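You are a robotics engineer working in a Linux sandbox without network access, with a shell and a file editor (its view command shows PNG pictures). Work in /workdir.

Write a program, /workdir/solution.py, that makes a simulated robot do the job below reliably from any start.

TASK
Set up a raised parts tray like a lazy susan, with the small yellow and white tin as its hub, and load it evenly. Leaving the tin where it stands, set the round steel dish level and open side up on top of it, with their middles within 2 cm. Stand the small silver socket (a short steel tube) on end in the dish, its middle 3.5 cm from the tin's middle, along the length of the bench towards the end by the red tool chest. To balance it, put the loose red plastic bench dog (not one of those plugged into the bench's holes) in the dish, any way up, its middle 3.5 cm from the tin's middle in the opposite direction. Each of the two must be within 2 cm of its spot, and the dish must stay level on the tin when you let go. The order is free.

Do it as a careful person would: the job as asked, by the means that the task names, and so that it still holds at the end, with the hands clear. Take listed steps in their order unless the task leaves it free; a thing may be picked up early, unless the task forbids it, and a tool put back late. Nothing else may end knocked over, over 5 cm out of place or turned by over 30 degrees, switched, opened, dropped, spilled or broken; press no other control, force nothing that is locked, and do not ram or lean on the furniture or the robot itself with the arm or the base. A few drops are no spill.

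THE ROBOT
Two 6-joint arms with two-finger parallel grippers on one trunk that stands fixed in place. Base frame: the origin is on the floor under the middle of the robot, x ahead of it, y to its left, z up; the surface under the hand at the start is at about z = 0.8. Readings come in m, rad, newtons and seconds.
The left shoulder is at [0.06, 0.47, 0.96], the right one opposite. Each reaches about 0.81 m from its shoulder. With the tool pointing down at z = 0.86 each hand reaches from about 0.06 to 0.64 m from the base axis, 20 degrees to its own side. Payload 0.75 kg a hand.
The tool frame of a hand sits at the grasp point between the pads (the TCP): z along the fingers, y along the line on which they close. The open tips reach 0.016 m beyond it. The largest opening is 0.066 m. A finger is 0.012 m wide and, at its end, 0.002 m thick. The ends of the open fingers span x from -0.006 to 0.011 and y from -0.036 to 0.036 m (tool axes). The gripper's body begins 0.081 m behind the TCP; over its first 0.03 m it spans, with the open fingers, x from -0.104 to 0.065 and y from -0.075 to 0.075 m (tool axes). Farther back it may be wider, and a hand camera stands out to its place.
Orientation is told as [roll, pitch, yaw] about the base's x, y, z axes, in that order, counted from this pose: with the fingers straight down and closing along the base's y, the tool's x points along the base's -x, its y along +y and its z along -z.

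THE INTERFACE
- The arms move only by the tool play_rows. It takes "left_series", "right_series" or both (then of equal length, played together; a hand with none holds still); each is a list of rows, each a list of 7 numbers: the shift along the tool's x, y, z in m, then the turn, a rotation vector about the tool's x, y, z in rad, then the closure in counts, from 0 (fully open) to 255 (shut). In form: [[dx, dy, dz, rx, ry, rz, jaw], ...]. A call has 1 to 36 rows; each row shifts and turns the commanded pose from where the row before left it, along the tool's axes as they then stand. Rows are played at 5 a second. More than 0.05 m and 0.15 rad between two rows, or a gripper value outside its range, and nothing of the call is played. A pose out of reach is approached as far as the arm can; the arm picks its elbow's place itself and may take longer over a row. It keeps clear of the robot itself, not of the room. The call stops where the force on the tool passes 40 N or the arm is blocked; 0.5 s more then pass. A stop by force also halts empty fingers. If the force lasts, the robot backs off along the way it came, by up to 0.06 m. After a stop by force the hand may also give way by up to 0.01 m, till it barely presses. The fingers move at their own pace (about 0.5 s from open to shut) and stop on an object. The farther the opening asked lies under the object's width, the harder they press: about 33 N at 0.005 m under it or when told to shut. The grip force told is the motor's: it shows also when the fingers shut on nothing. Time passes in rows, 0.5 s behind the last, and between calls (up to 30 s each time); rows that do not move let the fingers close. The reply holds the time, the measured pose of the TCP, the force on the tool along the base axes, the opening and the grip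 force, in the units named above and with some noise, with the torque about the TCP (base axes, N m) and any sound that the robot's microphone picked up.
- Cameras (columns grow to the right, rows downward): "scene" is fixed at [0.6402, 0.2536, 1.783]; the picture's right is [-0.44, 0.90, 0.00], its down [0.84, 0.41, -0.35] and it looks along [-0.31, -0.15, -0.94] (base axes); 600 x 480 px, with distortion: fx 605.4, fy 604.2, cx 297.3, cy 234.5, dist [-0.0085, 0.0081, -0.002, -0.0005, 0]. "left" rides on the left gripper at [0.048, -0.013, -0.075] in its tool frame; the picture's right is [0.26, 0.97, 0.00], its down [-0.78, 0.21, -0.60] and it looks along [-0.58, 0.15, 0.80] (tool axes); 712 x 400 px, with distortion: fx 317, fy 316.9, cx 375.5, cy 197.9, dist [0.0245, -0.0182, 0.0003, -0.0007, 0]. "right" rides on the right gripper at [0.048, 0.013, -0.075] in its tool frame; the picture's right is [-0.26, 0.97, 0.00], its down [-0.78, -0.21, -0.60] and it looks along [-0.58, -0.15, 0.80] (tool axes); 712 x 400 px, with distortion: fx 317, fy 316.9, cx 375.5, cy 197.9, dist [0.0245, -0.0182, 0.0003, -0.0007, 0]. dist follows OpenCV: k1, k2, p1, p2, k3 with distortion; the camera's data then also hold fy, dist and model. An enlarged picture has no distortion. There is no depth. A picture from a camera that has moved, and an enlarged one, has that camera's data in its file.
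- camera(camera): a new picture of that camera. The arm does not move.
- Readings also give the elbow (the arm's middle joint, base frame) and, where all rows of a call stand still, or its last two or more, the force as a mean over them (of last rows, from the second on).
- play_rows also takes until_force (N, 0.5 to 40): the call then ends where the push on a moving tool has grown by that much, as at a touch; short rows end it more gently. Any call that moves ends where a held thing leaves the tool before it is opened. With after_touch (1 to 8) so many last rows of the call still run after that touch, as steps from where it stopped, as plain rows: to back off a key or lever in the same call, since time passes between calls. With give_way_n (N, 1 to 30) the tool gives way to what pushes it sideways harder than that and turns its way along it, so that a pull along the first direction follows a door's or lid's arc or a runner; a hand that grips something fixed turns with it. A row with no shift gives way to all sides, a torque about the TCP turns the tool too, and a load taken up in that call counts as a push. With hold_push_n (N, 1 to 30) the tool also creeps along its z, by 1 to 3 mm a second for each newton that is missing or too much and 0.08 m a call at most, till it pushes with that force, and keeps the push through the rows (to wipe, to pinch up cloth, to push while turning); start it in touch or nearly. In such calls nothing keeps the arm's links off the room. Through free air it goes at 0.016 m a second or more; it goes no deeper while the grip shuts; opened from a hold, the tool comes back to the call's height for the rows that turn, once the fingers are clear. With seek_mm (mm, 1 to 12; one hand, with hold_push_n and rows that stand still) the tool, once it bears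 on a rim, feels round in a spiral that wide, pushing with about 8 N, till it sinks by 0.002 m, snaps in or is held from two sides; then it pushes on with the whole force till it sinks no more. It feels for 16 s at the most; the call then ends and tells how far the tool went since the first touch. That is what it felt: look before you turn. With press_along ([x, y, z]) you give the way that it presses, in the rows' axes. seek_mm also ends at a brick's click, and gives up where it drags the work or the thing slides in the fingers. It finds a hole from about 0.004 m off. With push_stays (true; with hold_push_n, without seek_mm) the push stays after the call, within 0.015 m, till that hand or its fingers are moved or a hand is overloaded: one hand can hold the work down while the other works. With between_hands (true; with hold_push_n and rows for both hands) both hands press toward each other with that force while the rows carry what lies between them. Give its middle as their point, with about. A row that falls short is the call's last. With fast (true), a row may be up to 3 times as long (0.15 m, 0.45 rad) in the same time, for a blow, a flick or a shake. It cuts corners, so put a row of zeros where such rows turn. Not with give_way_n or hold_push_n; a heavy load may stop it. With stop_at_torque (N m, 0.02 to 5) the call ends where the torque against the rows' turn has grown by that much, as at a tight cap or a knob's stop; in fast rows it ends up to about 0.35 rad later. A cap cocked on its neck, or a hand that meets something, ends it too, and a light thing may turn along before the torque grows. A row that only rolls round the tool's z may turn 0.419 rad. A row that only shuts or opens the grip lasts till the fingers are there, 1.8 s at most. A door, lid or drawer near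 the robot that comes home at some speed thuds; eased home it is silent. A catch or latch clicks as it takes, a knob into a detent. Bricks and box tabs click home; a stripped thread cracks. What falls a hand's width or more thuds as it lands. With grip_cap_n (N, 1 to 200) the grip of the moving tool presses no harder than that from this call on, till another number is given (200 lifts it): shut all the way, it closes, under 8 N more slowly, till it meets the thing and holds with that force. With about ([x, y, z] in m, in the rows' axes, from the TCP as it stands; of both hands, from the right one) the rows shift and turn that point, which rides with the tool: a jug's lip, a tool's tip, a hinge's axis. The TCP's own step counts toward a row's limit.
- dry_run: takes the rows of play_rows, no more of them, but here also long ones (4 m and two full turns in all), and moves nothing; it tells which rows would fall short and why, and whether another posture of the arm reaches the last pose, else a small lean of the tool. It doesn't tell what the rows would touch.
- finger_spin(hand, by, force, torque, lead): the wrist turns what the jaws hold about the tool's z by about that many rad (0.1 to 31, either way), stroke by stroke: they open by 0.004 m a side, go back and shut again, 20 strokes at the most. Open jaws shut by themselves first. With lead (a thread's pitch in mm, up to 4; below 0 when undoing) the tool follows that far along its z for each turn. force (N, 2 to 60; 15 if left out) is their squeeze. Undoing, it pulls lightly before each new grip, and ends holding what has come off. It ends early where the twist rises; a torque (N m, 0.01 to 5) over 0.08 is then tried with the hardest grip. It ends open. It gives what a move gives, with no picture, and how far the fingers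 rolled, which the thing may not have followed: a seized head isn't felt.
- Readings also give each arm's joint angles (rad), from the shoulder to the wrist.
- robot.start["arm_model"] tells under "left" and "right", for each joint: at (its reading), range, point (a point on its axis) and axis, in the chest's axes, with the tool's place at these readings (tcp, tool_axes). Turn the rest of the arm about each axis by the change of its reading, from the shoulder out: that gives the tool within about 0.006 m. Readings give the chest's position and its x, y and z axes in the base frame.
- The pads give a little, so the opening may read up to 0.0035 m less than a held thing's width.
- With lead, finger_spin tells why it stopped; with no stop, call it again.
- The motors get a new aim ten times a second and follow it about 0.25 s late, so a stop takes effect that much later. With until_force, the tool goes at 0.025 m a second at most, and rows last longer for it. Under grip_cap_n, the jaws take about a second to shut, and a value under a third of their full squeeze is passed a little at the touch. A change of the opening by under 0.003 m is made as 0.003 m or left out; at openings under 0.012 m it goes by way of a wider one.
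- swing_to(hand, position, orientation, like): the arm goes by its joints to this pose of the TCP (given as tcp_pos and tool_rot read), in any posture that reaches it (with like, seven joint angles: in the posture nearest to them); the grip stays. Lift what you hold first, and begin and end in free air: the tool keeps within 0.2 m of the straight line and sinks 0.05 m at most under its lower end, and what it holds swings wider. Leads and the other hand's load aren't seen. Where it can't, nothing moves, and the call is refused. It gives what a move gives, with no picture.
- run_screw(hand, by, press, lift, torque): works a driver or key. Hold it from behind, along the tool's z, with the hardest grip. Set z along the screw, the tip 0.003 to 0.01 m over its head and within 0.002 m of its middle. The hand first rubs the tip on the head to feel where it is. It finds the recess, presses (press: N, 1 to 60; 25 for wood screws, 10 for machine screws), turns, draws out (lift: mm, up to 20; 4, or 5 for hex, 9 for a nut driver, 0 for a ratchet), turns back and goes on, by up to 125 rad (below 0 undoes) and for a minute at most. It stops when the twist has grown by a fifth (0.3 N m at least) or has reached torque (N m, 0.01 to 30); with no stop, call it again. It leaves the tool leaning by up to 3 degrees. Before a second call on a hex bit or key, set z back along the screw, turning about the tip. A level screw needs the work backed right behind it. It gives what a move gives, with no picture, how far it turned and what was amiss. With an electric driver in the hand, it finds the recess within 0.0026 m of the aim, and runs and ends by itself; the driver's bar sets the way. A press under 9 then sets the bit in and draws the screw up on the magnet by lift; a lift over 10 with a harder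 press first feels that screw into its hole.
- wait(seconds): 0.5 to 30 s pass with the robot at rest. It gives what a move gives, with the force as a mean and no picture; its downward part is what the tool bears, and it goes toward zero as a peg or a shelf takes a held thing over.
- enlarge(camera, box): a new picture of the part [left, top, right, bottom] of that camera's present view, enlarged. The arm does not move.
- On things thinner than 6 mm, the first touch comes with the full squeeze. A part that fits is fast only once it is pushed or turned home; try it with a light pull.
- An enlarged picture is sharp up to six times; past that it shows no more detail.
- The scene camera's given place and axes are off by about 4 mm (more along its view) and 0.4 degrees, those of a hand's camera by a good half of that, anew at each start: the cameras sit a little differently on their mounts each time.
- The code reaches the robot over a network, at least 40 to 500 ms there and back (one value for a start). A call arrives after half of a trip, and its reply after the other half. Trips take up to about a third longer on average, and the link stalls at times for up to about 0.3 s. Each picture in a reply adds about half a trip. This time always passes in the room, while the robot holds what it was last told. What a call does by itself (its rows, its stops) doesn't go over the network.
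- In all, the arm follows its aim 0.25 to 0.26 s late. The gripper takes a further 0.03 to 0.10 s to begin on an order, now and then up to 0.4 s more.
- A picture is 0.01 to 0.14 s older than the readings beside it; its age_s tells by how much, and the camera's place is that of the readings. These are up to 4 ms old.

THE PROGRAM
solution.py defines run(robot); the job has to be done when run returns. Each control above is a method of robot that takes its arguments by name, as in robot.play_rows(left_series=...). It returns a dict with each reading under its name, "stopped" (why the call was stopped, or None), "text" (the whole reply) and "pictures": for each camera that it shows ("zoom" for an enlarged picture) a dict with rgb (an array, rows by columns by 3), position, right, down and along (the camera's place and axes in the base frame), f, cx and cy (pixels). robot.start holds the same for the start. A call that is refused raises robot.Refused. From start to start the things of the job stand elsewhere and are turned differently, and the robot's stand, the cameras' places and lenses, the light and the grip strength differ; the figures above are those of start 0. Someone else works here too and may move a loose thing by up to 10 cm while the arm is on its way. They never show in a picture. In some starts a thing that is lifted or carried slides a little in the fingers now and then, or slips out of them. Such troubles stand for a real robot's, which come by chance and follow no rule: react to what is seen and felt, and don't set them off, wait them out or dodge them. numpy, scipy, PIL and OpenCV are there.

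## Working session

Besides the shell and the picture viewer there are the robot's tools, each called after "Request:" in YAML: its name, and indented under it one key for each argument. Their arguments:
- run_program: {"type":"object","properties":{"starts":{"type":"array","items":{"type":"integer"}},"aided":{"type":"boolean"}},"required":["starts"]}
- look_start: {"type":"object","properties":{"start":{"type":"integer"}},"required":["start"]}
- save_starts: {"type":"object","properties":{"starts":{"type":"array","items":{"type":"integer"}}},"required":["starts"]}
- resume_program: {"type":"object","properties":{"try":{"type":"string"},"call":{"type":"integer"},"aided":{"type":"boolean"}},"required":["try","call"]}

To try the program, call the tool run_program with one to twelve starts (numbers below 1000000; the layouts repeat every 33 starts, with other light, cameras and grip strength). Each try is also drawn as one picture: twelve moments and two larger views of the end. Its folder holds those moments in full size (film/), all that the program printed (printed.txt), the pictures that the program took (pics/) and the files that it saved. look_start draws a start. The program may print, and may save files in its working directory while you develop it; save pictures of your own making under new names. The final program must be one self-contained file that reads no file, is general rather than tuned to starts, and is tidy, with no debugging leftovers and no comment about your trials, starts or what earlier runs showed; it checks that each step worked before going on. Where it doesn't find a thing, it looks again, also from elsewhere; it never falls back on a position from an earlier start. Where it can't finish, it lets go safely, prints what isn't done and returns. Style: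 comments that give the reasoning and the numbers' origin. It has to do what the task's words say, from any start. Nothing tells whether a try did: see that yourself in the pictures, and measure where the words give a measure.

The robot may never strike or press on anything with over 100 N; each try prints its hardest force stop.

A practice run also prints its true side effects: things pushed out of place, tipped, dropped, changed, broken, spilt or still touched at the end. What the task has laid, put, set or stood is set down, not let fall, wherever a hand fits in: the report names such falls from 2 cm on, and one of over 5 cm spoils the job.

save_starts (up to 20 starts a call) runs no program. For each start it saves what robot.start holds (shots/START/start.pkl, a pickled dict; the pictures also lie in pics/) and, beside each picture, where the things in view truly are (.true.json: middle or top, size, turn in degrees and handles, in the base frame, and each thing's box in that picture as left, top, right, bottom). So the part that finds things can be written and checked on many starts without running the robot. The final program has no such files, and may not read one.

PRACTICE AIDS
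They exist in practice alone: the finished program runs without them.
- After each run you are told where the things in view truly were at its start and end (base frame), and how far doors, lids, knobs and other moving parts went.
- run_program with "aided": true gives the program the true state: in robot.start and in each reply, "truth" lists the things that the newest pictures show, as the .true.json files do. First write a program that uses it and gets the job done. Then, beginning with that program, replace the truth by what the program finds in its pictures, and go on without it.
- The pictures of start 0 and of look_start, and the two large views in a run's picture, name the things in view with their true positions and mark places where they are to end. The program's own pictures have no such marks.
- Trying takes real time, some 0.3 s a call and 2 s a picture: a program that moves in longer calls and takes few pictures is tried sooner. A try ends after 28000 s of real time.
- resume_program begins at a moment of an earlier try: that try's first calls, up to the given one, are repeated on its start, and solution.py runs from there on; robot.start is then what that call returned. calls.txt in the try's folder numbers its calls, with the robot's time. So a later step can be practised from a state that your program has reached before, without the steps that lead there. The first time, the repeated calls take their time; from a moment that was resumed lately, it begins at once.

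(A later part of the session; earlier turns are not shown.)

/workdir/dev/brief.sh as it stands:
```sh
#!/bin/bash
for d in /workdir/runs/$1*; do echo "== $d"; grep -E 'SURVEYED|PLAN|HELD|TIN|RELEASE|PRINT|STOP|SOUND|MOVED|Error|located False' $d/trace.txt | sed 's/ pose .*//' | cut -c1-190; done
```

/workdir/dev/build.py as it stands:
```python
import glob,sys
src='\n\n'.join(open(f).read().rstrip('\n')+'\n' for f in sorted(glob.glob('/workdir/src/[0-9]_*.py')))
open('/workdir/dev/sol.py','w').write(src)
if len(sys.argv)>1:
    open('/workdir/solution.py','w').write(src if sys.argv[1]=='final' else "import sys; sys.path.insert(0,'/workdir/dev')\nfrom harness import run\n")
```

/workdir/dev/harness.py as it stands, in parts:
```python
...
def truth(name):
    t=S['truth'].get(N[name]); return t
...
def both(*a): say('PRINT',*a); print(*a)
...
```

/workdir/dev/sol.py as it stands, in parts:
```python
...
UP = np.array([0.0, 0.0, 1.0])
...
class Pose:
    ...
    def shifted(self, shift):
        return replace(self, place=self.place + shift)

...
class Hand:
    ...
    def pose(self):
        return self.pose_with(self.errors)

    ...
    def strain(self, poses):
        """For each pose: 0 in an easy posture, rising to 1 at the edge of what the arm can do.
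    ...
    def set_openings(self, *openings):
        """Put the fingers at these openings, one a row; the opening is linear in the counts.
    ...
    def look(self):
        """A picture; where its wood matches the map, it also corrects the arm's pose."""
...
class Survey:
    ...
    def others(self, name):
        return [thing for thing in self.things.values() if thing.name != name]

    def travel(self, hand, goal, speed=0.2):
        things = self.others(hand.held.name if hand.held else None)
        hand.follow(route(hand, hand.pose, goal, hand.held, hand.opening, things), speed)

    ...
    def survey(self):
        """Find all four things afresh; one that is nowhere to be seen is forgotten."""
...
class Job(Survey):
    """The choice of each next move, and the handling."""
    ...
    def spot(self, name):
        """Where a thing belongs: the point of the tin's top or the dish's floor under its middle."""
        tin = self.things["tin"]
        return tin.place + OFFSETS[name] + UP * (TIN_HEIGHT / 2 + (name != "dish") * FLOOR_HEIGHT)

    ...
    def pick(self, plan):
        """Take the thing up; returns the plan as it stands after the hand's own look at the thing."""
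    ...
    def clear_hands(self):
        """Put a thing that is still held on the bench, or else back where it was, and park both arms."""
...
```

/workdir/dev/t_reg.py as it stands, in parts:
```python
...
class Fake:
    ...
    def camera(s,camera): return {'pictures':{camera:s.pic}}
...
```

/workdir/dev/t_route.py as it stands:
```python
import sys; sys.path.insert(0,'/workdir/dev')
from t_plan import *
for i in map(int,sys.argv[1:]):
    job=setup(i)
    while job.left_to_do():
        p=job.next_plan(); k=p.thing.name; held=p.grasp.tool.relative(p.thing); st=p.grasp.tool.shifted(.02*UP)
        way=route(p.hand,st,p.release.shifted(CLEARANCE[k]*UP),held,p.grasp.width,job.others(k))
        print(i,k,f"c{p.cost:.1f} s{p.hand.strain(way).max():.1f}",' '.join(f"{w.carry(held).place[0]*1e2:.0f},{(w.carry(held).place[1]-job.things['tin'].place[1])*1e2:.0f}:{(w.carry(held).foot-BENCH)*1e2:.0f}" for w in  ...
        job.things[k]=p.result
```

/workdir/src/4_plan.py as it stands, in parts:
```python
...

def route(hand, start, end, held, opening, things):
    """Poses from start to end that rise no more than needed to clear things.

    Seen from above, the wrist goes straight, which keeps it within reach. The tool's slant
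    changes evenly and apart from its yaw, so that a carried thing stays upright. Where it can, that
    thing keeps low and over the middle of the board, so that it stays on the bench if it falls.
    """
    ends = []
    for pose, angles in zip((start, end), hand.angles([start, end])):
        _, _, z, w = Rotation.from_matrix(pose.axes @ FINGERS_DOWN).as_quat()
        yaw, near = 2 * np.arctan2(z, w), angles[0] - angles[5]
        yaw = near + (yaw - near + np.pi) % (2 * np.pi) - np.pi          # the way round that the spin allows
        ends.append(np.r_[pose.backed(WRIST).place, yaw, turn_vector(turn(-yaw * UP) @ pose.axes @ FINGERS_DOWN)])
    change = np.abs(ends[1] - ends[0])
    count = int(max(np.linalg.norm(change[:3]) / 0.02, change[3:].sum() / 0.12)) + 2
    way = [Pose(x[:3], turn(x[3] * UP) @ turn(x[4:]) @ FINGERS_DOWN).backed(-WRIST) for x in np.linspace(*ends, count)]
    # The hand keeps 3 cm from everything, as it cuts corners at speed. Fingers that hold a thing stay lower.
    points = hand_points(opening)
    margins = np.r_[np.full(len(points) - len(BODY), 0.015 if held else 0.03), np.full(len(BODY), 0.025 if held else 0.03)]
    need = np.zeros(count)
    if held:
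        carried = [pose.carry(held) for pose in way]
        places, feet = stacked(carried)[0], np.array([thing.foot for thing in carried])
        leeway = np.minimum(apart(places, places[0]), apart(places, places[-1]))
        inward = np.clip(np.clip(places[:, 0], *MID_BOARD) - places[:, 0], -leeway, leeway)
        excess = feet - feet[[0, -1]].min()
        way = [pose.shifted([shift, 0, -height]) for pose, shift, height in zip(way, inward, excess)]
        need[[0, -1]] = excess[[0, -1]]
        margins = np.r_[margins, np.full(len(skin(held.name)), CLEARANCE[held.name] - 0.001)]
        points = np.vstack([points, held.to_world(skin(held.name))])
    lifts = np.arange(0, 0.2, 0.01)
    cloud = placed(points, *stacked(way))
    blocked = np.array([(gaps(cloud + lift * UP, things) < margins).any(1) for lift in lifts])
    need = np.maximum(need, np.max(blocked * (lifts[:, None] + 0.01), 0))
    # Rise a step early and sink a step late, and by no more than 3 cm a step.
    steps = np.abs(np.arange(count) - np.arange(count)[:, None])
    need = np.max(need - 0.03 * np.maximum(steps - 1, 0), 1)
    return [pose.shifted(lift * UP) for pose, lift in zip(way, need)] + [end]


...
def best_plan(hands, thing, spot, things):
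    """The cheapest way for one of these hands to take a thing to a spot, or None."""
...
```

```bash
cd /workdir && python - <<'E'
def sub(path,old,new,count=1):
    s=open(path).read(); assert s.count(old)==1,(path,old,s.count(old))
    open(path,'w').write(s.replace(old,new))
P='src/4_plan.py'
sub(P,'def route(hand, start, end, held, opening, things):','def route(hand, start, end, held, opening, things, bow=1.0):')
sub(P,'''    thing keeps low and over the middle of the board, so that it stays on the bench if it falls.
''','''    thing keeps low and over the middle of the board, so that it stays on the bench if it falls.
    bow: the share of the swerve to that middle that is made; it is cut down where it strains the arm.
''')
sub(P,'inward = np.clip(np.clip(','inward = bow * np.clip(np.clip(')
sub(P,'''    return [pose.shifted(lift * UP) for pose, lift in zip(way, need)] + [end]
''','''    way = [pose.shifted(lift * UP) for pose, lift in zip(way, need)] + [end]
    return route(hand, start, end, held, opening, things, bow - 0.5) if held and bow and hand.strain(way).max() > 0.6 else way
''')
E
export OMP_NUM_THREADS=1; python dev/build.py stub; (python dev/t_route.py 0 1 2 3 6 7 9 > /tmp/a.txt 2>&1 & python dev/t_plan.py 0 9 13 14 16 > /tmp/b.txt 2>&1; wait); cat /tmp/a.txt /tmp/b.txt | cut -c1-200
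cat > dev/scenario.py <<'E'
START=int(os.getcwd().split('start')[-1])
OFFS={5:(.05,.09,.03),12:(.07,.11,.04),18:(.06,.10,.08),8:(.08,.045,.065)}[START]
def scenario(robot):
    job=Job(robot)
    for off in OFFS:
        try:
            job.clear_hands(); job.survey()
            if 'dish' not in job.things or 'tin' not in job.things: both('lost',list(job.things)); return
            plan=best_plan(job.hands,job.things['dish'],job.spot('dish'),job.others('dish'))
            if not plan: both('no plan'); return
            plan=job.pick(plan); hand=plan.hand
            job.travel(hand,plan.release.shifted([0,off,.045]),.12); hand.look(); a=truth('dish'); t0=truth('tin')
            hand.set_openings(hand.opening+.008,hand.opening+.012); hand.held=None; robot.wait(seconds=3); job.clear_hands(); robot.camera(camera='scene'); b=truth('dish'); t=truth('tin')
            both(f"DROP off {off} dish rel tin {mm(np.array(b['centre'])-t['centre'])} tilt {b['tilt']} tin moved {mm(np.array(t['centre'])-t0['centre'])} tilt {t['tilt']}")
        except Setback as e: both('Setback',e)
    job.clear_hands(); job.survey(); both(list(job.things))
E
```

```text
0 dish c0.9 s0.0 47,32:5 44,30:5 44,28:5 44,26:5 44,24:5 44,22:5 44,20:5 44,18:5 44,16:8 43,14:11 43,13:12 42,11:12 42,9:12 41,8:12 41,6:12 41,4:12 40,3:12 40,1:12 40,0:12 40,-0:12
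0 dog c1.5 s0.7 50,-26:3 49,-24:3 48,-22:3 47,-20:3 47,-18:3 46,-16:5 45,-15:8 44,-13:11 43,-11:14 42,-9:14 41,-7:14 40,-5:14 40,-4:14 40,-4:11
0 socket c2.7 s1.1 52,-18:3 51,-16:3 50,-15:3 49,-13:5 48,-11:8 47,-10:11 46,-8:14 46,-7:14 45,-5:15 44,-4:16 43,-2:16 42,-1:16 41,1:16 40,2:15 40,3:14 40,4:11
1 dog c0.8 s0.1 36,-11:3 39,-12:3 39,-14:3 39,-15:3 40,-17:3 40,-17:3
1 dish c0.9 s0.0 38,31:5 39,29:5 39,27:5 39,25:5 39,23:5 39,21:5 39,19:5 39,17:6 39,15:9 39,13:11 39,11:12 39,9:12 39,7:12 39,5:12 37,2:12 34,-0:12 34,0:12
1 dog c1.3 s0.6 40,-17:3 39,-15:5 39,-13:8 39,-12:11 39,-11:13 39,-9:14 39,-8:14 39,-7:14 37,-6:14 36,-4:14 34,-4:14 34,-4:11
1 socket c1.3 s0.5 52,-4:7 51,-4:8 50,-3:8 49,-3:8 48,-2:8 46,-2:11 45,-1:14 44,-0:14 44,0:14 44,1:14 44,1:13 44,2:14 43,2:14 41,3:14 40,3:14 39,3:14 39,3:14 37,3:14 34,4:14 34,4:11
2 dish c0.9 s0.0 43,28:5 43,26:5 42,24:5 42,22:5 41,20:5 40,18:5 40,16:7 39,15:10 39,13:11 39,11:12 39,9:12 39,8:12 39,6:12 39,5:12 38,3:12 36,1:12 34,0:12 34,0:12
2 dog c1.0 s0.5 45,-17:3 44,-16:3 44,-15:3 44,-14:4 43,-14:4 43,-13:5 42,-12:6 41,-11:8 41,-10:11 40,-9:14 39,-8:14 39,-7:14 39,-7:14 39,-6:14 38,-5:14 36,-4:14 34,-4:14 34,-4:11
2 socket c1.3 s0.8 49,-25:3 48,-23:3 47,-21:3 46,-19:3 45,-17:3 44,-15:5 43,-13:8 42,-11:11 41,-9:14 40,-8:14 39,-6:15 38,-4:16 37,-2:16 36,-0:16 35,2:15 34,4:15 34,4:11
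3 dog c0.7 s0.2 34,-8:7 37,-9:7 39,-10:4 39,-12:3 39,-13:3 40,-14:3 40,-14:3
3 dish c0.9 s0.0 37,27:5 39,25:5 39,23:5 39,21:5 39,19:5 39,17:6 39,15:9 39,13:12 39,11:12 39,9:12 39,7:12 39,4:12 37,2:12 34,-0:12 34,0:12
3 dog c1.2 s0.4 40,-14:5 39,-13:8 39,-12:11 39,-10:13 39,-9:14 39,-8:14 39,-7:14 38,-6:14 36,-5:14 34,-3:14 34,-3:11
3 socket c2.1 s0.8 52,-16:3 51,-15:3 49,-13:3 48,-12:6 47,-10:7 45,-8:10 44,-7:13 42,-5:14 41,-4:14 40,-2:15 38,-1:15 37,1:15 35,2:15 34,3:12 34,4:11
6 dish c1.9 s1.0 50,33:5 51,31:5 52,29:5 53,27:5 53,25:5 54,23:5 54,21:5 54,18:5 54,16:7 54,14:10 54,12:12 53,9:12 52,7:12 51,5:12 50,3:12 48,2:12 47,0:12 47,0:12
6 dog c0.8 s0.0 55,-25:3 53,-23:4 51,-22:4 48,-20:4 46,-18:3 44,-16:5 44,-15:8 44,-13:11 44,-11:14 44,-10:14 44,-8:14 45,-7:14 46,-5:14 47,-4:14 47,-4:11
6 socket c0.9 s0.6 53,-19:4 51,-17:5 48,-15:8 46,-13:11 44,-11:14 44,-9:15 44,-7:16 44,-6:16 44,-4:16 44,-2:16 44,-0:15 46,2:15 47,3:15 47,4:11
7 dog c0.9 s0.2 45,-10:3 44,-11:3 42,-12:3 41,-13:3 40,-14:3 39,-16:3 38,-17:3 38,-17:3
7 dish c0.9 s0.0 51,25:5 49,23:5 46,21:5 44,19:5 44,17:7 44,16:10 44,14:11 44,12:12 44,10:12 44,9:12 44,7:12 44,5:12 43,3:12 43,2:12 42,0:12 42,-0:12
7 dog c1.3 s0.4 38,-17:3 39,-15:6 39,-14:9 39,-12:12 40,-11:14 40,-9:14 41,-8:14 41,-6:14 42,-5:14 42,-3:14 42,-4:11
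7 socket c2.2 s0.8 56,-26:3 55,-24:3 54,-23:3 53,-21:3 52,-19:3 52,-17:3 51,-16:4 50,-14:7 49,-12:10 48,-10:13 48,-9:14 47,-7:15 46,-5:15 45,-3:16 45,-2:16 44,0:16 43,2:15 42,3:14 42,4:11
9 socket c0.6 s0.1 48,-21:3 45,-20:3 44,-20:3 43,-19:3 41,-18:3 39,-18:3 39,-17:3 39,-17:3 36,-16:3 32,-15:3 32,-15:3
9 dish c0.9 s0.0 35,21:5 36,19:5 38,18:5 39,16:6 39,15:9 39,13:11 39,12:12 39,10:12 39,9:12 39,7:12 39,6:12 38,4:12 37,3:12 35,1:12 34,0:12 34,0:12
9 dog c2.3 s1.0 43,-12:8 42,-11:11 41,-10:13 40,-9:14 39,-8:14 38,-7:14 37,-6:14 36,-6:14 36,-5:14 35,-4:14 34,-4:13 34,-4:11
9 socket c0.9 s0.5 32,-15:7 33,-14:10 34,-12:13 35,-10:15 36,-9:16 36,-7:16 36,-5:16 36,-3:16 36,-2:16 35,0:16 35,2:15 34,4:14 34,4:11
 0  | dish l w2 0.9 t20 s0.0>t20 s0.0 | dog r w27 1.5 t20 s0.0>t20 s0.3 | socket r w18 2.7 t30 s0.0>t30 s0.8 11s
 9  | socket r w18 0.6 t10 s0.0>t10 s0.0 HALT [ 0.32 -0.02] | dish l w2 0.9 t20 s0.0>t20 s0.0 | dog r w27 2.3 t28 s0.5>t28 s0.3 | socket l w18 0.9 t 0 s0.3>t 0 s0.0 6s
13  | socket r w18 0.6 t10 s0.0>t10 s0.0 HALT [ 0.32 -0.08] | dish l w2 0.9 t20 s0.0>t20 s0.0 | dog r w44 2.3 t30 s0.0>t30 s0.4 | socket l w18 1.3 t20 s0.0>t20 s0.0 8s
14  | dish l w2 0.9 t20 s0.0>t20 s0.0 | dog r w44 1.4 t20 s0.0>t20 s0.0 | socket r w18 1.7 t20 s0.0>t20 s0.5 2s
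16  | dish l w2 0.9 t20 s0.0>t20 s0.0 | dog r w27 1.1 t15 s0.0>t15 s0.3 | socket r w18 1.9 t28 s0.0>t28 s0.2 1s
```

Request:
run_program:
  starts: [5,12,18,8]
  aided: true

```text
start 5: the program ran to its end; ended at 127 s after 90 calls; force stops 0; side effects: none; picture: runs/026_start5/film.png
truly, at the start (base frame, m): steel parts dish middle [0.443, 0.061, 0.821], turned -129.0 degrees; small wax polish tin middle [0.354, -0.108, 0.836], turned -90.0 degrees; thirteen millimetre socket middle [0.515, -0.279, 0.814], turned 73.0 degrees; bench dog middle [0.336, -0.379, 0.82], turned -77.0 degrees; left vice crank middle [0.353, 0.049, 0.739], turned to 0.0 degrees (shut -144.0, open 4680.0); right vice crank middle [0.353, -0.582, 0.739], turned to 0.0 degrees (shut -144.0, open 4680.0); vice jaw middle [0.676, -0.267, 0.789], slid to 0.0 (shut -0.002, open 0.065)
truly, at the end (base frame, m): steel parts dish middle [0.306, -0.035, 0.821], turned -123.0 degrees; small wax polish tin middle [0.366, -0.127, 0.836], turned -85.0 degrees; thirteen millimetre socket middle [0.515, -0.279, 0.814], turned 73.0 degrees; bench dog middle [0.336, -0.379, 0.82], turned -77.0 degrees
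truly, parts that move: left vice crank turns from -144 (shut) to 4680 (open) degrees: 0 at the start, 0 to 0 on the way, 0 at the end; right vice crank turns from -144 (shut) to 4680 (open) degrees: 0 at the start, 0 to 0 on the way, 0 at the end; vice jaw slides from -2 (shut) to 65 (open) mm: 0 at the start, 0 to 0 on the way, 0 at the end
DROP off 0.05 dish rel tin [-27. 107. -15.] tilt 0 tin moved [  3. -10.   0.] tilt 0
Setback the left arm was stopped: stopped in row 6 (left hand): the held thing left the tool; the commanded pose is now the measured one
DROP off 0.03 dish rel tin [-60.  92. -15.] tilt 0 tin moved [ 8. -7.  0.] tilt 0
['dish', 'tin', 'dog', 'socket']
sim 124s real 164s cpu 34s pics 51

start 12: the program ran to its end; ended at 147 s after 94 calls; force stops 0; side effects: dish was dropped, not set down; picture: runs/026_start12/film.png
truly, at the start (base frame, m): steel parts dish middle [0.4, 0.119, 0.821], turned -135.0 degrees; small wax polish tin middle [0.334, -0.238, 0.836], turned -90.0 degrees; thirteen millimetre socket middle [0.491, -0.304, 0.814], turned 18.0 degrees; bench dog middle [0.316, -0.435, 0.82], turned -141.0 degrees; left vice crank middle [0.353, -0.051, 0.739], turned to 0.0 degrees (shut -144.0, open 4680.0); marker cap middle [0.605, 0.165, 0.81], turned 5.0 degrees; marker pen middle [0.6, 0.216, 0.809], turned 5.0 degrees; vice jaw middle [0.676, -0.367, 0.789], slid to 0.0 (shut -0.002, open 0.065); right vice crank middle [0.353, -0.682, 0.739], turned to 0.0 degrees (shut -144.0, open 4680.0)
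truly, at the end (base frame, m): steel parts dish middle [0.389, -0.19, 0.821], turned 171.0 degrees; small wax polish tin middle [0.335, -0.287, 0.836], turned -95.0 degrees; thirteen millimetre socket middle [0.491, -0.304, 0.814], turned 18.0 degrees; bench dog middle [0.316, -0.435, 0.82], turned -141.0 degrees
truly, parts that move: left vice crank turns from -144 (shut) to 4680 (open) degrees: 0 at the start, 0 to 0 on the way, 0 at the end; vice jaw slides from -2 (shut) to 65 (open) mm: 0 at the start, 0 to 0 on the way, 0 at the end; right vice crank turns from -144 (shut) to 4680 (open) degrees: 0 at the start, 0 to 0 on the way, 0 at the end
DROP off 0.07 dish rel tin [-12. 111. -15.] tilt 0 tin moved [  3. -30.   0.] tilt 0
DROP off 0.11 dish rel tin [  1. 123. -15.] tilt 0 tin moved [  2. -10.   0.] tilt 0
DROP off 0.04 dish rel tin [ 54.  97. -15.] tilt 0 tin moved [-4. -9.  0.] tilt 0
['dish', 'tin', 'dog', 'socket']
sim 144s real 179s cpu 35s pics 53

start 18: the program ran to its end; ended at 142 s after 112 calls; force stops 0; side effects: tester tin was pushed out of place; dish was dropped, not set down; picture: runs/026_start18/film.png
truly, at the start (base frame, m): steel parts dish middle [0.384, 0.112, 0.821], turned 175.0 degrees; small wax polish tin middle [0.328, -0.077, 0.836], turned -90.0 degrees; thirteen millimetre socket middle [0.514, -0.333, 0.814], turned 95.0 degrees; bench dog middle [0.325, -0.37, 0.82], turned 145.0 degrees; left vice crank middle [0.353, -0.051, 0.739], turned to 0.0 degrees (shut -144.0, open 4680.0); marker cap middle [0.605, 0.165, 0.81], turned 5.0 degrees; vice jaw middle [0.676, -0.367, 0.789], slid to 0.0 (shut -0.002, open 0.065); marker pen middle [0.6, 0.216, 0.809], turned 5.0 degrees
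truly, at the end (base frame, m): steel parts dish middle [0.335, -0.059, 0.821], turned 178.0 degrees; small wax polish tin middle [0.332, -0.169, 0.836], turned -79.0 degrees; thirteen millimetre socket middle [0.514, -0.333, 0.814], turned 95.0 degrees; bench dog middle [0.325, -0.37, 0.82], turned 145.0 degrees
truly, parts that move: left vice crank turns from -144 (shut) to 4680 (open) degrees: 0 at the start, 0 to 0 on the way, 0 at the end; vice jaw slides from -2 (shut) to 65 (open) mm: 0 at the start, 0 to 0 on the way, 0 at the end
DROP off 0.06 dish rel tin [-33. 113. -15.] tilt 0 tin moved [  3. -27.   0.] tilt 0
DROP off 0.1 dish rel tin [ -4. 158. -15.] tilt 0 tin moved [ -1. -46.   0.] tilt 0
DROP off 0.08 dish rel tin [  3. 110. -15.] tilt 0 tin moved [  2. -19.   0.] tilt 0
['dish', 'tin', 'dog', 'socket']
sim 137s real 183s cpu 35s pics 67

start 8: the program ran to its end; ended at 140 s after 103 calls; force stops 0; side effects: tester tin was pushed out of place; dish was dropped, not set down; picture: runs/026_start8/film.png
truly, at the start (base frame, m): steel parts dish middle [0.46, 0.098, 0.821], turned 14.0 degrees; small wax polish tin middle [0.405, -0.046, 0.836], turned -90.0 degrees; thirteen millimetre socket middle [0.486, -0.226, 0.814], turned 4.0 degrees; bench dog middle [0.355, -0.269, 0.82], turned 168.0 degrees; left vice crank middle [0.353, 0.049, 0.739], turned to 0.0 degrees (shut -144.0, open 4680.0); vice jaw middle [0.676, -0.267, 0.789], slid to 0.0 (shut -0.002, open 0.065)
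truly, at the end (base frame, m): steel parts dish middle [0.409, 0.002, 0.821], turned 52.0 degrees; small wax polish tin middle [0.408, -0.109, 0.836], turned -88.0 degrees; thirteen millimetre socket middle [0.486, -0.226, 0.814], turned 4.0 degrees; bench dog middle [0.355, -0.269, 0.82], turned 168.0 degrees
truly, parts that move: left vice crank turns from -144 (shut) to 4680 (open) degrees: 0 at the start, 0 to 0 on the way, 0 at the end; vice jaw slides from -2 (shut) to 65 (open) mm: 0 at the start, 0 to 0 on the way, 0 at the end
DROP off 0.08 dish rel tin [ -8. 117. -15.] tilt 0 tin moved [  2. -19.   0.] tilt 0
DROP off 0.045 dish rel tin [ -8. 111. -15.] tilt 0 tin moved [  2. -13.   0.] tilt 0
DROP off 0.065 dish rel tin [  1. 111. -15.] tilt 0 tin moved [ -1. -29.   0.] tilt 0
['dish', 'tin', 'dog', 'socket']
sim 138s real 180s cpu 38s pics 57
```

```bash
cd /workdir && mv dev/scenario.py dev/scenario_dishdrop.py && ls dev/scenario*
```

```text
dev/scenario_bounce.py
dev/scenario_dishdrop.py
dev/scenario_drops.py
```

Request:
run_program:
  starts: [231,237,240,241,246,248]
  aided: true

```text
start 231: the program ran to its end; ended at 270 s after 154 calls; force stops 0; side effects: none; picture: runs/027_start231/film.png
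truly, at the start (base frame, m): steel parts dish middle [0.469, 0.394, 0.821], turned -66.0 degrees; small wax polish tin middle [0.395, 0.075, 0.836], turned -90.0 degrees; thirteen millimetre socket middle [0.515, -0.101, 0.814], turned -36.0 degrees; bench dog middle [0.497, -0.186, 0.82], turned -156.0 degrees; left vice crank middle [0.353, -0.051, 0.739], turned to 0.0 degrees (shut -144.0, open 4680.0); marker cap middle [0.605, 0.165, 0.81], turned 5.0 degrees; marker pen middle [0.6, 0.216, 0.809], turned 5.0 degrees
truly, at the end (base frame, m): steel parts dish middle [0.395, 0.074, 0.893], turned -82.0 degrees; small wax polish tin middle [0.395, 0.074, 0.836], turned -90.0 degrees; thirteen millimetre socket middle [0.396, 0.112, 0.9], turned 30.0 degrees; bench dog middle [0.395, 0.04, 0.906], turned -121.0 degrees
truly, parts that move: left vice crank turns from -144 (shut) to 4680 (open) degrees: 0 at the start, 0 to 0 on the way, 0 at the end; vice jaw slides from -2 (shut) to 65 (open) mm: 0 at the start, 0 to 0 on the way, 0 at the end
Setback: the left arm was stopped: stopped in row 6 (left hand): the held thing left the tool; the commanded pose is now the measured one.
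The dish is on the tin, with the socket and the dog at their spots.
sim 267s real 314s cpu 55s pics 68

start 237: the program ran to its end; ended at 257 s after 150 calls; force stops 0; side effects: none; picture: runs/027_start237/film.png
truly, at the start (base frame, m): steel parts dish middle [0.496, 0.214, 0.821], turned 59.0 degrees; small wax polish tin middle [0.47, -0.112, 0.836], turned -90.0 degrees; thirteen millimetre socket middle [0.531, -0.298, 0.814], turned 77.0 degrees; bench dog middle [0.549, -0.362, 0.82], turned -10.0 degrees; left vice crank middle [0.403, -0.001, 0.739], turned to 0.0 degrees (shut -144.0, open 4680.0); marker cap middle [0.655, 0.215, 0.81], turned 5.0 degrees; marker pen middle [0.65, 0.266, 0.809], turned 5.0 degrees
truly, at the end (base frame, m): steel parts dish middle [0.473, -0.116, 0.893], turned 10.0 degrees; small wax polish tin middle [0.471, -0.113, 0.836], turned -91.0 degrees; thirteen millimetre socket middle [0.471, -0.079, 0.9], turned 33.0 degrees; bench dog middle [0.471, -0.144, 0.903], turned -30.0 degrees
truly, parts that move: left vice crank turns from -144 (shut) to 4680 (open) degrees: 0 at the start, 0 to 0 on the way, 0 at the end; vice jaw slides from -2 (shut) to 65 (open) mm: 0 at the start, 0 to 0 on the way, 0 at the end; right vice crank turns from -144 (shut) to 4680 (open) degrees: 0 at the start, 0 to 0 on the way, 0 at the end
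Setback: the right arm was stopped: stopped in row 6 (right hand): the held thing left the tool; the commanded pose is now the measured one.
The dish is on the tin, with the socket and the dog at their spots.
sim 255s real 285s cpu 51s pics 59

start 240: the program ran to its end; ended at 266 s after 159 calls; force stops 0; side effects: none; picture: runs/027_start240/film.png
truly, at the start (base frame, m): steel parts dish middle [0.35, 0.344, 0.821], turned 129.0 degrees; small wax polish tin middle [0.339, 0.134, 0.836], turned -90.0 degrees; thirteen millimetre socket middle [0.482, -0.075, 0.814], turned 90.0 degrees; bench dog middle [0.426, 0.017, 0.82], turned -66.0 degrees; left vice crank middle [0.353, -0.001, 0.739], turned to 0.0 degrees (shut -144.0, open 4680.0); marker cap middle [0.605, 0.215, 0.81], turned 5.0 degrees; marker pen middle [0.6, 0.266, 0.809], turned 5.0 degrees; sanding block middle [0.625, 0.405, 0.815], turned -82.0 degrees
truly, at the end (base frame, m): steel parts dish middle [0.34, 0.131, 0.893], turned 94.0 degrees; small wax polish tin middle [0.339, 0.134, 0.836], turned -90.0 degrees; thirteen millimetre socket middle [0.34, 0.169, 0.9], turned 147.0 degrees; bench dog middle [0.337, 0.097, 0.906], turned -105.0 degrees
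truly, parts that move: left vice crank turns from -144 (shut) to 4680 (open) degrees: 0 at the start, 0 to 0 on the way, 0 at the end; vice jaw slides from -2 (shut) to 65 (open) mm: 0 at the start, 0 to 0 on the way, 0 at the end
The dish is on the tin, with the socket and the dog at their spots.
sim 263s real 305s cpu 53s pics 59

start 241: the program ran to its end; ended at 482 s after 286 calls; force stops 0; side effects: none; picture: runs/027_start241/film.png
truly, at the start (base frame, m): steel parts dish middle [0.352, 0.265, 0.821], turned 65.0 degrees; small wax polish tin middle [0.322, 0.019, 0.836], turned -90.0 degrees; thirteen millimetre socket middle [0.458, -0.225, 0.814], turned 157.0 degrees; bench dog middle [0.397, -0.091, 0.82], turned -70.0 degrees; left vice crank middle [0.353, 0.049, 0.739], turned to 0.0 degrees (shut -144.0, open 4680.0); vice jaw middle [0.676, -0.267, 0.789], slid to 0.0 (shut -0.002, open 0.065)
truly, at the end (base frame, m): steel parts dish middle [0.323, 0.016, 0.893], turned 21.0 degrees; small wax polish tin middle [0.323, 0.017, 0.836], turned -92.0 degrees; thirteen millimetre socket middle [0.323, 0.055, 0.9], turned 168.0 degrees; bench dog middle [0.322, -0.017, 0.903], turned -120.0 degrees
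truly, parts that move: left vice crank turns from -144 (shut) to 4680 (open) degrees: 0 at the start, 0 to 0 on the way, 0 at the end; vice jaw slides from -2 (shut) to 65 (open) mm: 0 at the start, 0 to 0 on the way, 0 at the end; right vice crank turns from -144 (shut) to 4680 (open) degrees: 0 at the start, 0 to 0 on the way, 0 at the end
Setback: the dog is not where it was.
The dish is on the tin, with the socket and the dog at their spots.
sim 479s real 545s cpu 101s pics 110

start 246: the program ran to its end; ended at 197 s after 120 calls; force stops 0; side effects: none; picture: runs/027_start246/film.png
truly, at the start (base frame, m): steel parts dish middle [0.478, 0.032, 0.821], turned 178.0 degrees; small wax polish tin middle [0.442, -0.155, 0.836], turned -90.0 degrees; thirteen millimetre socket middle [0.53, -0.255, 0.814], turned 31.0 degrees; bench dog middle [0.288, -0.41, 0.82], turned 102.0 degrees; left vice crank middle [0.353, -0.051, 0.739], turned to 0.0 degrees (shut -144.0, open 4680.0); marker cap middle [0.605, 0.165, 0.81], turned 5.0 degrees; marker pen middle [0.6, 0.216, 0.809], turned 5.0 degrees; right vice crank middle [0.353, -0.682, 0.739], turned to 0.0 degrees (shut -144.0, open 4680.0); vice jaw middle [0.676, -0.367, 0.789], slid to 0.0 (shut -0.002, open 0.065)
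truly, at the end (base frame, m): steel parts dish middle [0.446, -0.151, 0.893], turned 173.0 degrees; small wax polish tin middle [0.444, -0.154, 0.836], turned -91.0 degrees; thirteen millimetre socket middle [0.443, -0.119, 0.9], turned 48.0 degrees; bench dog middle [0.442, -0.189, 0.906], turned 105.0 degrees
truly, parts that move: left vice crank turns from -144 (shut) to 4680 (open) degrees: 0 at the start, 0 to 0 on the way, 0 at the end; right vice crank turns from -144 (shut) to 4680 (open) degrees: 0 at the start, 0 to 0 on the way, 0 at the end; vice jaw slides from -2 (shut) to 65 (open) mm: 0 at the start, 0 to 0 on the way, 0 at the end
The dish is on the tin, with the socket and the dog at their spots.
sim 194s real 229s cpu 38s pics 47

start 248: the program ran to its end; ended at 308 s after 204 calls; force stops 0; side effects: none; picture: runs/027_start248/film.png
truly, at the start (base frame, m): steel parts dish middle [0.449, 0.089, 0.821], turned 131.0 degrees; small wax polish tin middle [0.366, -0.22, 0.836], turned -90.0 degrees; thirteen millimetre socket middle [0.498, -0.316, 0.814], turned -151.0 degrees; bench dog middle [0.371, -0.329, 0.82], turned 69.0 degrees; left vice crank middle [0.353, -0.001, 0.739], turned to 0.0 degrees (shut -144.0, open 4680.0); right vice crank middle [0.353, -0.632, 0.739], turned to 0.0 degrees (shut -144.0, open 4680.0); marker cap middle [0.605, 0.215, 0.81], turned 5.0 degrees
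truly, at the end (base frame, m): steel parts dish middle [0.37, -0.216, 0.893], turned 110.0 degrees; small wax polish tin middle [0.369, -0.219, 0.836], turned -89.0 degrees; thirteen millimetre socket middle [0.365, -0.184, 0.9], turned -62.0 degrees; bench dog middle [0.367, -0.252, 0.908], turned 72.0 degrees
truly, parts that move: left vice crank turns from -144 (shut) to 4680 (open) degrees: 0 at the start, 0 to 0 on the way, 0 at the end; right vice crank turns from -144 (shut) to 4680 (open) degrees: 0 at the start, 0 to 0 on the way, 0 at the end; vice jaw slides from -2 (shut) to 65 (open) mm: 0 at the start, 0 to 0 on the way, 0 at the end
Setback: the dog is not where it was.
Setback: the right arm was stopped: stopped in row 4 (right hand): the held thing left the tool; the commanded pose is now the measured one.
Setback: the right arm was stopped: stopped in row 1 (right hand): the held thing left the tool; the commanded pose is now the measured one.
The dish is on the tin, with the socket and the dog at their spots.
sim 306s real 360s cpu 70s pics 85
```

```bash
cd /workdir && for s in 241 248; do bash dev/brief.sh 027_start$s | cut -c1-165; done; for s in 231 237; do bash dev/brief.sh 027_start$s | grep -B2 -A4 STOPPED | cut -c1-165; done
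```

```text
== /workdir/runs/027_start241
[  3.7 c13 p11] SURVEYED dish 0.77 [0.7 0.8 0. ] tin 0.71 [0. 0. 0.] dog 0.96 [ 0.5 -0.   0.5] socket 1.14 [ 0.5 -0.1  0. ]
[  3.7 c13 p11] PLAN dish left cost 0.92 spot [325.3  21.2 872. ] tilt 20 width 0.002
[ 32.3 c27 p17]   HELD dish [  1.9 -60.4  35.3] lean 0 width 2.3 | true [  2.9 -61.2  35.4] err [-1.   0.8 -0.1] tilt 1 foot 0.814
[ 36.9 c30 p19]   HELD dish [  2.9 -61.1  37.5] lean 1 width 2.6 | true [  3.2 -61.9  36.8] err [-0.2  0.8  0.7] tilt 1 foot 0.845
[ 43.3 c34 p22]   HELD dish [  2.9 -60.6  35.2] lean 3 width 2.6 | true [  3.1 -60.3  36.3] err [-0.2 -0.3 -1.1] tilt 2 foot 0.913
[ 57.1 c44 p23] RELEASE dish foot over support -0.6
[ 67.2 c51 p26] SURVEYED tin 0.71 [-1.  1.  0.] dish 0.75 [0.5 0.1 0. ] dog 0.94 [0.4 0.  0.5] socket 1.14 [ 0.5 -0.3  0. ]
[ 81.4 c56 p27] TIN moved [0. 0. 0.] fit 0.71 err [-1.  1.  0.]
[ 81.4 c56 p27] PLAN dog right cost 0.80 spot [325.3 -13.8 886. ] tilt 10 width 0.027
[ 95.3 c61 p28] MOVED bench dog [0.397, -0.091, 0.82] -> [0.338, -0.088, 0.825] tilt 85 since pic 28
[ 95.3 c62 p29] MOVED bench dog [0.338, -0.088, 0.825] -> [0.316, -0.069, 0.827] tilt 93 since pic 28
[ 95.3 c62 p29] PRINT Setback: the dog is not where it was.
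[ 98.5 c63 p29] MOVED bench dog [0.316, -0.069, 0.827] -> [0.29, -0.06, 0.817] tilt 60 since pic 29
[164.6 c92 p42]  look left located False
[188.4 c100 p44] SURVEYED tin 0.71 [-1.  1.  0.] dish 0.75 [0.4 0.3 0. ] socket 1.14 [ 0.5 -0.3  0. ]
[188.4 c100 p44] PLAN dish left cost 0.86 spot [500. 100. 800.] tilt 20 width 0.002
[214.6 c114 p50]   HELD dish [  2.3 -60.7  35.7] lean 1 width 2.3 | true [  2.6 -60.7  35.9] err [-0.3  0.  -0.2] tilt 1 foot 0.886
[220.9 c117 p52]   HELD dish [  3.  -60.9  35.5] lean 1 width 2.3 | true [  4.3 -60.4  36.9] err [-1.2 -0.5 -1.4] tilt 1 foot 0.837
[235.1 c127 p53] RELEASE dish foot over support -1.1
[248.6 c143 p64] SURVEYED dish 0.78 [0.4 0.5 0. ] tin 0.70 [-0.4 -0.1  0. ] dog 0.92 [3.6 2.3 3.5] socket 1.15 [ 0.5 -0.3  0. ]
[248.6 c143 p64] PLAN dog right cost 0.48 spot [ 300. -140.  800.] tilt 0 width 0.019
[277.2 c156 p69]   HELD dog [12.5 -0.5  9.3] lean 62 width 27.0 | true [13.3 -0.3  7.2] err [-0.9 -0.2  2.1] tilt 60 foot 0.81
[280.9 c158 p70]   HELD dog [12.5 -0.6  9.3] lean 63 width 27.0 | true [13.1  0.4  7.2] err [-0.6 -1.   2.1] tilt 61 foot 0.808
[294.0 c169 p71] RELEASE dog foot over support -2.2
[305.0 c178 p75] SURVEYED dish 0.77 [0.5 0.5 0. ] tin 0.70 [-0.4 -0.1  0. ] dog 0.91 [0.5 0.3 0.7] socket 1.15 [ 0.5 -0.3  0. ]
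[305.0 c178 p75] PLAN dish left cost 0.85 spot [325.9  20.1 872. ] tilt 20 width 0.002
[329.7 c192 p81]   HELD dish [  3.4 -61.   35.6] lean 1 width 2.3 | true [  3.9 -61.7  35.1] err [-0.6  0.7  0.5] tilt 1 foot 0.813
[336.8 c196 p84]   HELD dish [  3.1 -60.6  34.7] lean 1 width 2.6 | true [  3.2 -60.1  36.5] err [-0.1 -0.5 -1.8] tilt 2 foot 0.905
[349.8 c206 p85] RELEASE dish foot over support 0.7
[359.7 c213 p88] SURVEYED tin 0.70 [-0.4  0.9  0. ] dish 0.75 [0.1 0.2 0. ] dog 0.90 [0.6 0.3 0.7] socket 1.14 [ 0.5 -0.3  0. ]
[374.0 c218 p89] TIN moved [0. 0. 0.] fit 0.70 err [-0.4  0.9  0. ]
[374.0 c218 p89] PLAN dog right cost 1.40 spot [325.9 -14.9 886. ] tilt 20 width 0.027
[396.3 c231 p94]   HELD dog [16.6 -0.5  6.2] lean 62 width 27.0 | true [16.6 -0.1  5.5] err [-0.  -0.5  0.7] tilt 60 foot 0.809
[400.9 c233 p95]   HELD dog [16.7 -0.5  5.6] lean 62 width 27.0 | true [16.8 -0.2  5.9] err [-0.1 -0.3 -0.3] tilt 62 foot 0.895
[413.0 c243 p96] RELEASE dog foot over support 0.1
[422.2 c250 p99] SURVEYED tin 0.70 [-0.4  0.9  0. ] dish 0.75 [0.4 0.5 0. ] dog 0.87 [0.7 0.9 0.7] socket 1.14 [ 0.5 -0.3  0. ]
[422.2 c250 p99] PLAN socket right cost 1.11 spot [325.9  55.1 886. ] tilt 20 width 0.018
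[449.1 c264 p104]   HELD socket [4.1 0.  6.3] lean 0 width 17.9 | true [ 3.8 -0.2  6. ] err [0.3 0.2 0.3] tilt 1 foot 0.821
[451.9 c266 p105]   HELD socket [4.1 0.  6.3] lean 0 width 17.9 | true [3.6 0.3 6.9] err [ 0.5 -0.3 -0.6] tilt 1 foot 0.843
[456.4 c268 p106]  look right located False
[456.4 c268 p106]   HELD socket [4.1 0.  6.3] lean 1 width 17.9 | true [4.5 0.5 7.5] err [-0.4 -0.5 -1.2] tilt 1 foot 0.904
[460.4 c272 p107]  look right located False
[469.3 c279 p107] RELEASE socket foot over support 0.7
[478.9 c286 p110] SURVEYED tin 0.70 [-0.4  0.9  0. ] dish 0.75 [ 0.3 -0.5  0. ] dog 0.87 [0.7 1.1 0.7] socket 0.89 [-0.2  0.4  0. ]
[478.9 c286 p110] PRINT The dish is on the tin, with the socket and the dog at their spots.
== /workdir/runs/027_start248
[  4.9 c13 p11] SURVEYED dish 0.78 [ 0.2 -1.5  0. ] tin 0.77 [0. 0. 0.] dog 0.95 [0.1 0.4 0.5] socket 1.13 [-0.5 -0.   0. ]
[  4.9 c13 p11] PLAN dog right cost 0.67 spot [340. -20. 800.] tilt 0 width 0.027
[ 33.3 c26 p16]   HELD dog [ 3.1 -0.1 16.2] lean 0 width 26.9 | true [ 3.7  0.1 14.8] err [-0.6 -0.2  1.4] tilt 0 foot 0.821
[ 38.9 c28 p17]   HELD dog [ 3.1 -0.1 16.3] lean 0 width 26.9 | true [ 2.7  1.4 15.4] err [ 0.5 -1.5  0.9] tilt 0 foot 0.825
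[ 50.2 c38 p18] RELEASE dog foot over support -2.2
[ 61.6 c47 p22] SURVEYED dish 0.78 [ 0.1 -1.6  0. ] tin 0.78 [0.1 0.1 0. ] dog 0.96 [ 1.  -1.5 -0.5] socket 1.11 [-0.6 -0.1  0. ]
[ 61.6 c47 p22] PLAN dish right cost 0.93 spot [ 379.5 -225.   872. ] tilt 20 width 0.002
[ 83.6 c58 p26] MOVED steel parts dish [0.449, 0.089, 0.821] -> [0.453, 0.087, 0.822] tilt 2 since pic 26
[ 84.9 c61 p28]   HELD dish [-2.3 60.9 34.7] lean 2 width 2.4 | true [-1.4 62.2 36. ] err [-0.9 -1.2 -1.3] tilt 2 foot 0.807
[ 92.1 c65 p31]   HELD dish [-1.4 59.6 36.1] lean 2 width 2.4 | true [-1.7 60.1 35.6] err [ 0.3 -0.5  0.5] tilt 2 foot 0.908
[107.1 c77 p32] RELEASE dish foot over support -3.4
[118.1 c84 p35] SURVEYED tin 0.78 [-2.9 -0.9  0. ] dish 0.73 [-0.6  0.6  0. ] dog 0.97 [ 1.  -1.5 -0.5] socket 1.10 [-0.5 -0.1  0. ]
[134.1 c89 p36] TIN moved [0. 0. 0.] fit 0.78 err [-2.9 -0.9  0. ]
[134.1 c89 p36] PLAN dog right cost 0.62 spot [ 379.5 -260.   886. ] tilt 0 width 0.027
[147.1 c94 p37] MOVED bench dog [0.325, -0.014, 0.821] -> [0.384, 0.021, 0.821] tilt 5 since pic 37
[147.1 c95 p38] PRINT Setback: the dog is not where it was.
[155.5 c109 p49] SURVEYED tin 0.78 [-2.9 -0.9  0. ] dish 0.73 [-0.8  0.4  0. ] dog 0.97 [ 1.  -1.3 -0.5] socket 1.10 [-0.5 -0.1  0. ]
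[155.5 c109 p49] PLAN dog right cost 1.23 spot [ 379.5 -260.   886. ] tilt 10 width 0.044
[185.1 c121 p53] STOPPED stopped in row 4 (right hand): the held thing left the tool; the commanded
[185.1 c121 p53] PRINT Setback: the right arm was stopped: stopped in row 4 (right hand): the held thing left the tool; the commanded
[186.4 c122 p53] STOPPED stopped in row 1 (right hand): the held thing left the tool; the commanded
[186.4 c122 p53] PRINT Setback: the right arm was stopped: stopped in row 1 (right hand): the held thing left the tool; the commanded
[194.4 c136 p64] SURVEYED tin 0.78 [-2.9 -0.9  0. ] dish 0.73 [-0.7  0.4  0. ] dog 0.95 [ 0.8 -1.1  0. ] socket 1.09 [-0.5 -0.1  0. ]
[194.4 c136 p64] PLAN dog right cost 1.11 spot [ 379.5 -260.   886. ] tilt 10 width 0.041
[224.2 c150 p69]   HELD dog [4.9 0.5 4.8] lean 88 width 41.8 | true [5.7 1.8 2.2] err [-0.8 -1.3  2.6] tilt 87 foot 0.821
[227.1 c152 p70]   HELD dog [4.6 0.2 5.3] lean 89 width 41.8 | true [5.8 1.4 2.5] err [-1.2 -1.2  2.8] tilt 88 foot 0.861
[232.5 c154 p71]   HELD dog [5.3 0.4 4.3] lean 90 width 41.8 | true [5.6 0.5 3.2] err [-0.3 -0.   1.1] tilt 89 foot 0.912
[244.4 c165 p72] RELEASE dog foot over support -2.7
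[256.5 c172 p75] SURVEYED tin 0.78 [-2.9 -0.9  0. ] dish 0.71 [-0.5 -0.2  0. ] dog 0.90 [-0.2  0.2  0. ] socket 1.09 [-0.5 -0.1  0. ]
[256.5 c172 p75] PLAN socket right cost 0.53 spot [ 379.5 -190.   886. ] tilt 0 width 0.018
[281.3 c185 p80]   HELD socket [1.8 0.  6.7] lean 0 width 18.4 | true [1.3 0.8 8.1] err [ 0.4 -0.8 -1.4] tilt 1 foot 0.819
[286.3 c187 p81]   HELD socket [1.8 0.  6.7] lean 0 width 18.4 | true [2.1 0.2 7.2] err [-0.3 -0.2 -0.5] tilt 1 foot 0.91
[296.8 c197 p82] RELEASE socket foot over support -0.1
[306.2 c204 p85] SURVEYED tin 0.78 [-2.9 -0.9  0. ] dish 0.72 [-0.4 -0.2  0. ] dog 0.89 [-0.8  0.2  0. ] socket 0.88 [-0.8  0.5  0. ]
[306.2 c204 p85] PRINT The dish is on the tin, with the socket and the dog at their spots.
[ 36.4 c26 p16]   HELD dish [-1.5 61.4 36. ] lean 1 width 2.5 | true [-3.1 60.6 35.1] err [1.6 0.9 0.8] tilt 1 foot 0.816
[ 41.8 c29 p18]   HELD dish [ 6.5 49.9 68. ] lean 16 width 3.1 | true [ 4.9 49.  68.7] err [ 1.6  0.9 -0.7] tilt 15 foot 0.792
[ 47.1 c31 p19] STOPPED stopped in row 6 (left hand): the held thing left the tool; the commanded
[ 47.1 c31 p19] PRINT Setback: the left arm was stopped: stopped in row 6 (left hand): the held thing left the tool; the commanded
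[ 52.6 c44 p30] SURVEYED dish 0.81 [-0.2  0.7  0. ] tin 0.75 [-0. -0.  0.] dog 0.99 [ 1.3 -1.2  0.5] socket 1.09 [ 1.1 -0.6  0. ]
[ 52.6 c44 p30] PLAN dish left cost 0.90 spot [394.6  68.7 872. ] tilt 20 width 0.002
[ 84.8 c58 p36]   HELD dish [  3.8 -60.5  34.4] lean 1 width 2.5 | true [  2.5 -61.1  35.6] err [ 1.3  0.5 -1.2] tilt 1 foot 0.816
[ 98.6 c60 p29] PLAN dog right cost 0.78 spot [ 474.1 -152.3  886. ] tilt 10 width 0.027
[123.2 c73 p34]   HELD dog [ 4.9  0.  14.5] lean 2 width 27.1 | true [ 6.4 -0.1 15.4] err [-1.5  0.1 -0.9] tilt 1 foot 0.822
[127.3 c74 p34] STOPPED stopped in row 6 (right hand): the held thing left the tool; the commanded
[127.3 c74 p34] PRINT Setback: the right arm was stopped: stopped in row 6 (right hand): the held thing left the tool; the commanded
[135.6 c80 p37] SURVEYED tin 0.67 [-1.  1.  0.] dish 0.79 [-0.3  0.2  0. ] dog 0.88 [-3.4 -2.   3.5] socket 1.15 [ 0.3 -0.5  0. ]
[135.6 c80 p37] PLAN dog right cost 0.63 spot [ 474.1 -152.3  886. ] tilt 10 width 0.019
[164.6 c93 p42]   HELD dog [-7.5 -0.7 11.1] lean 63 width 27.0 | true [-5.4 -0.3 10. ] err [-2.1 -0.4  1. ] tilt 60 foot 0.81
```

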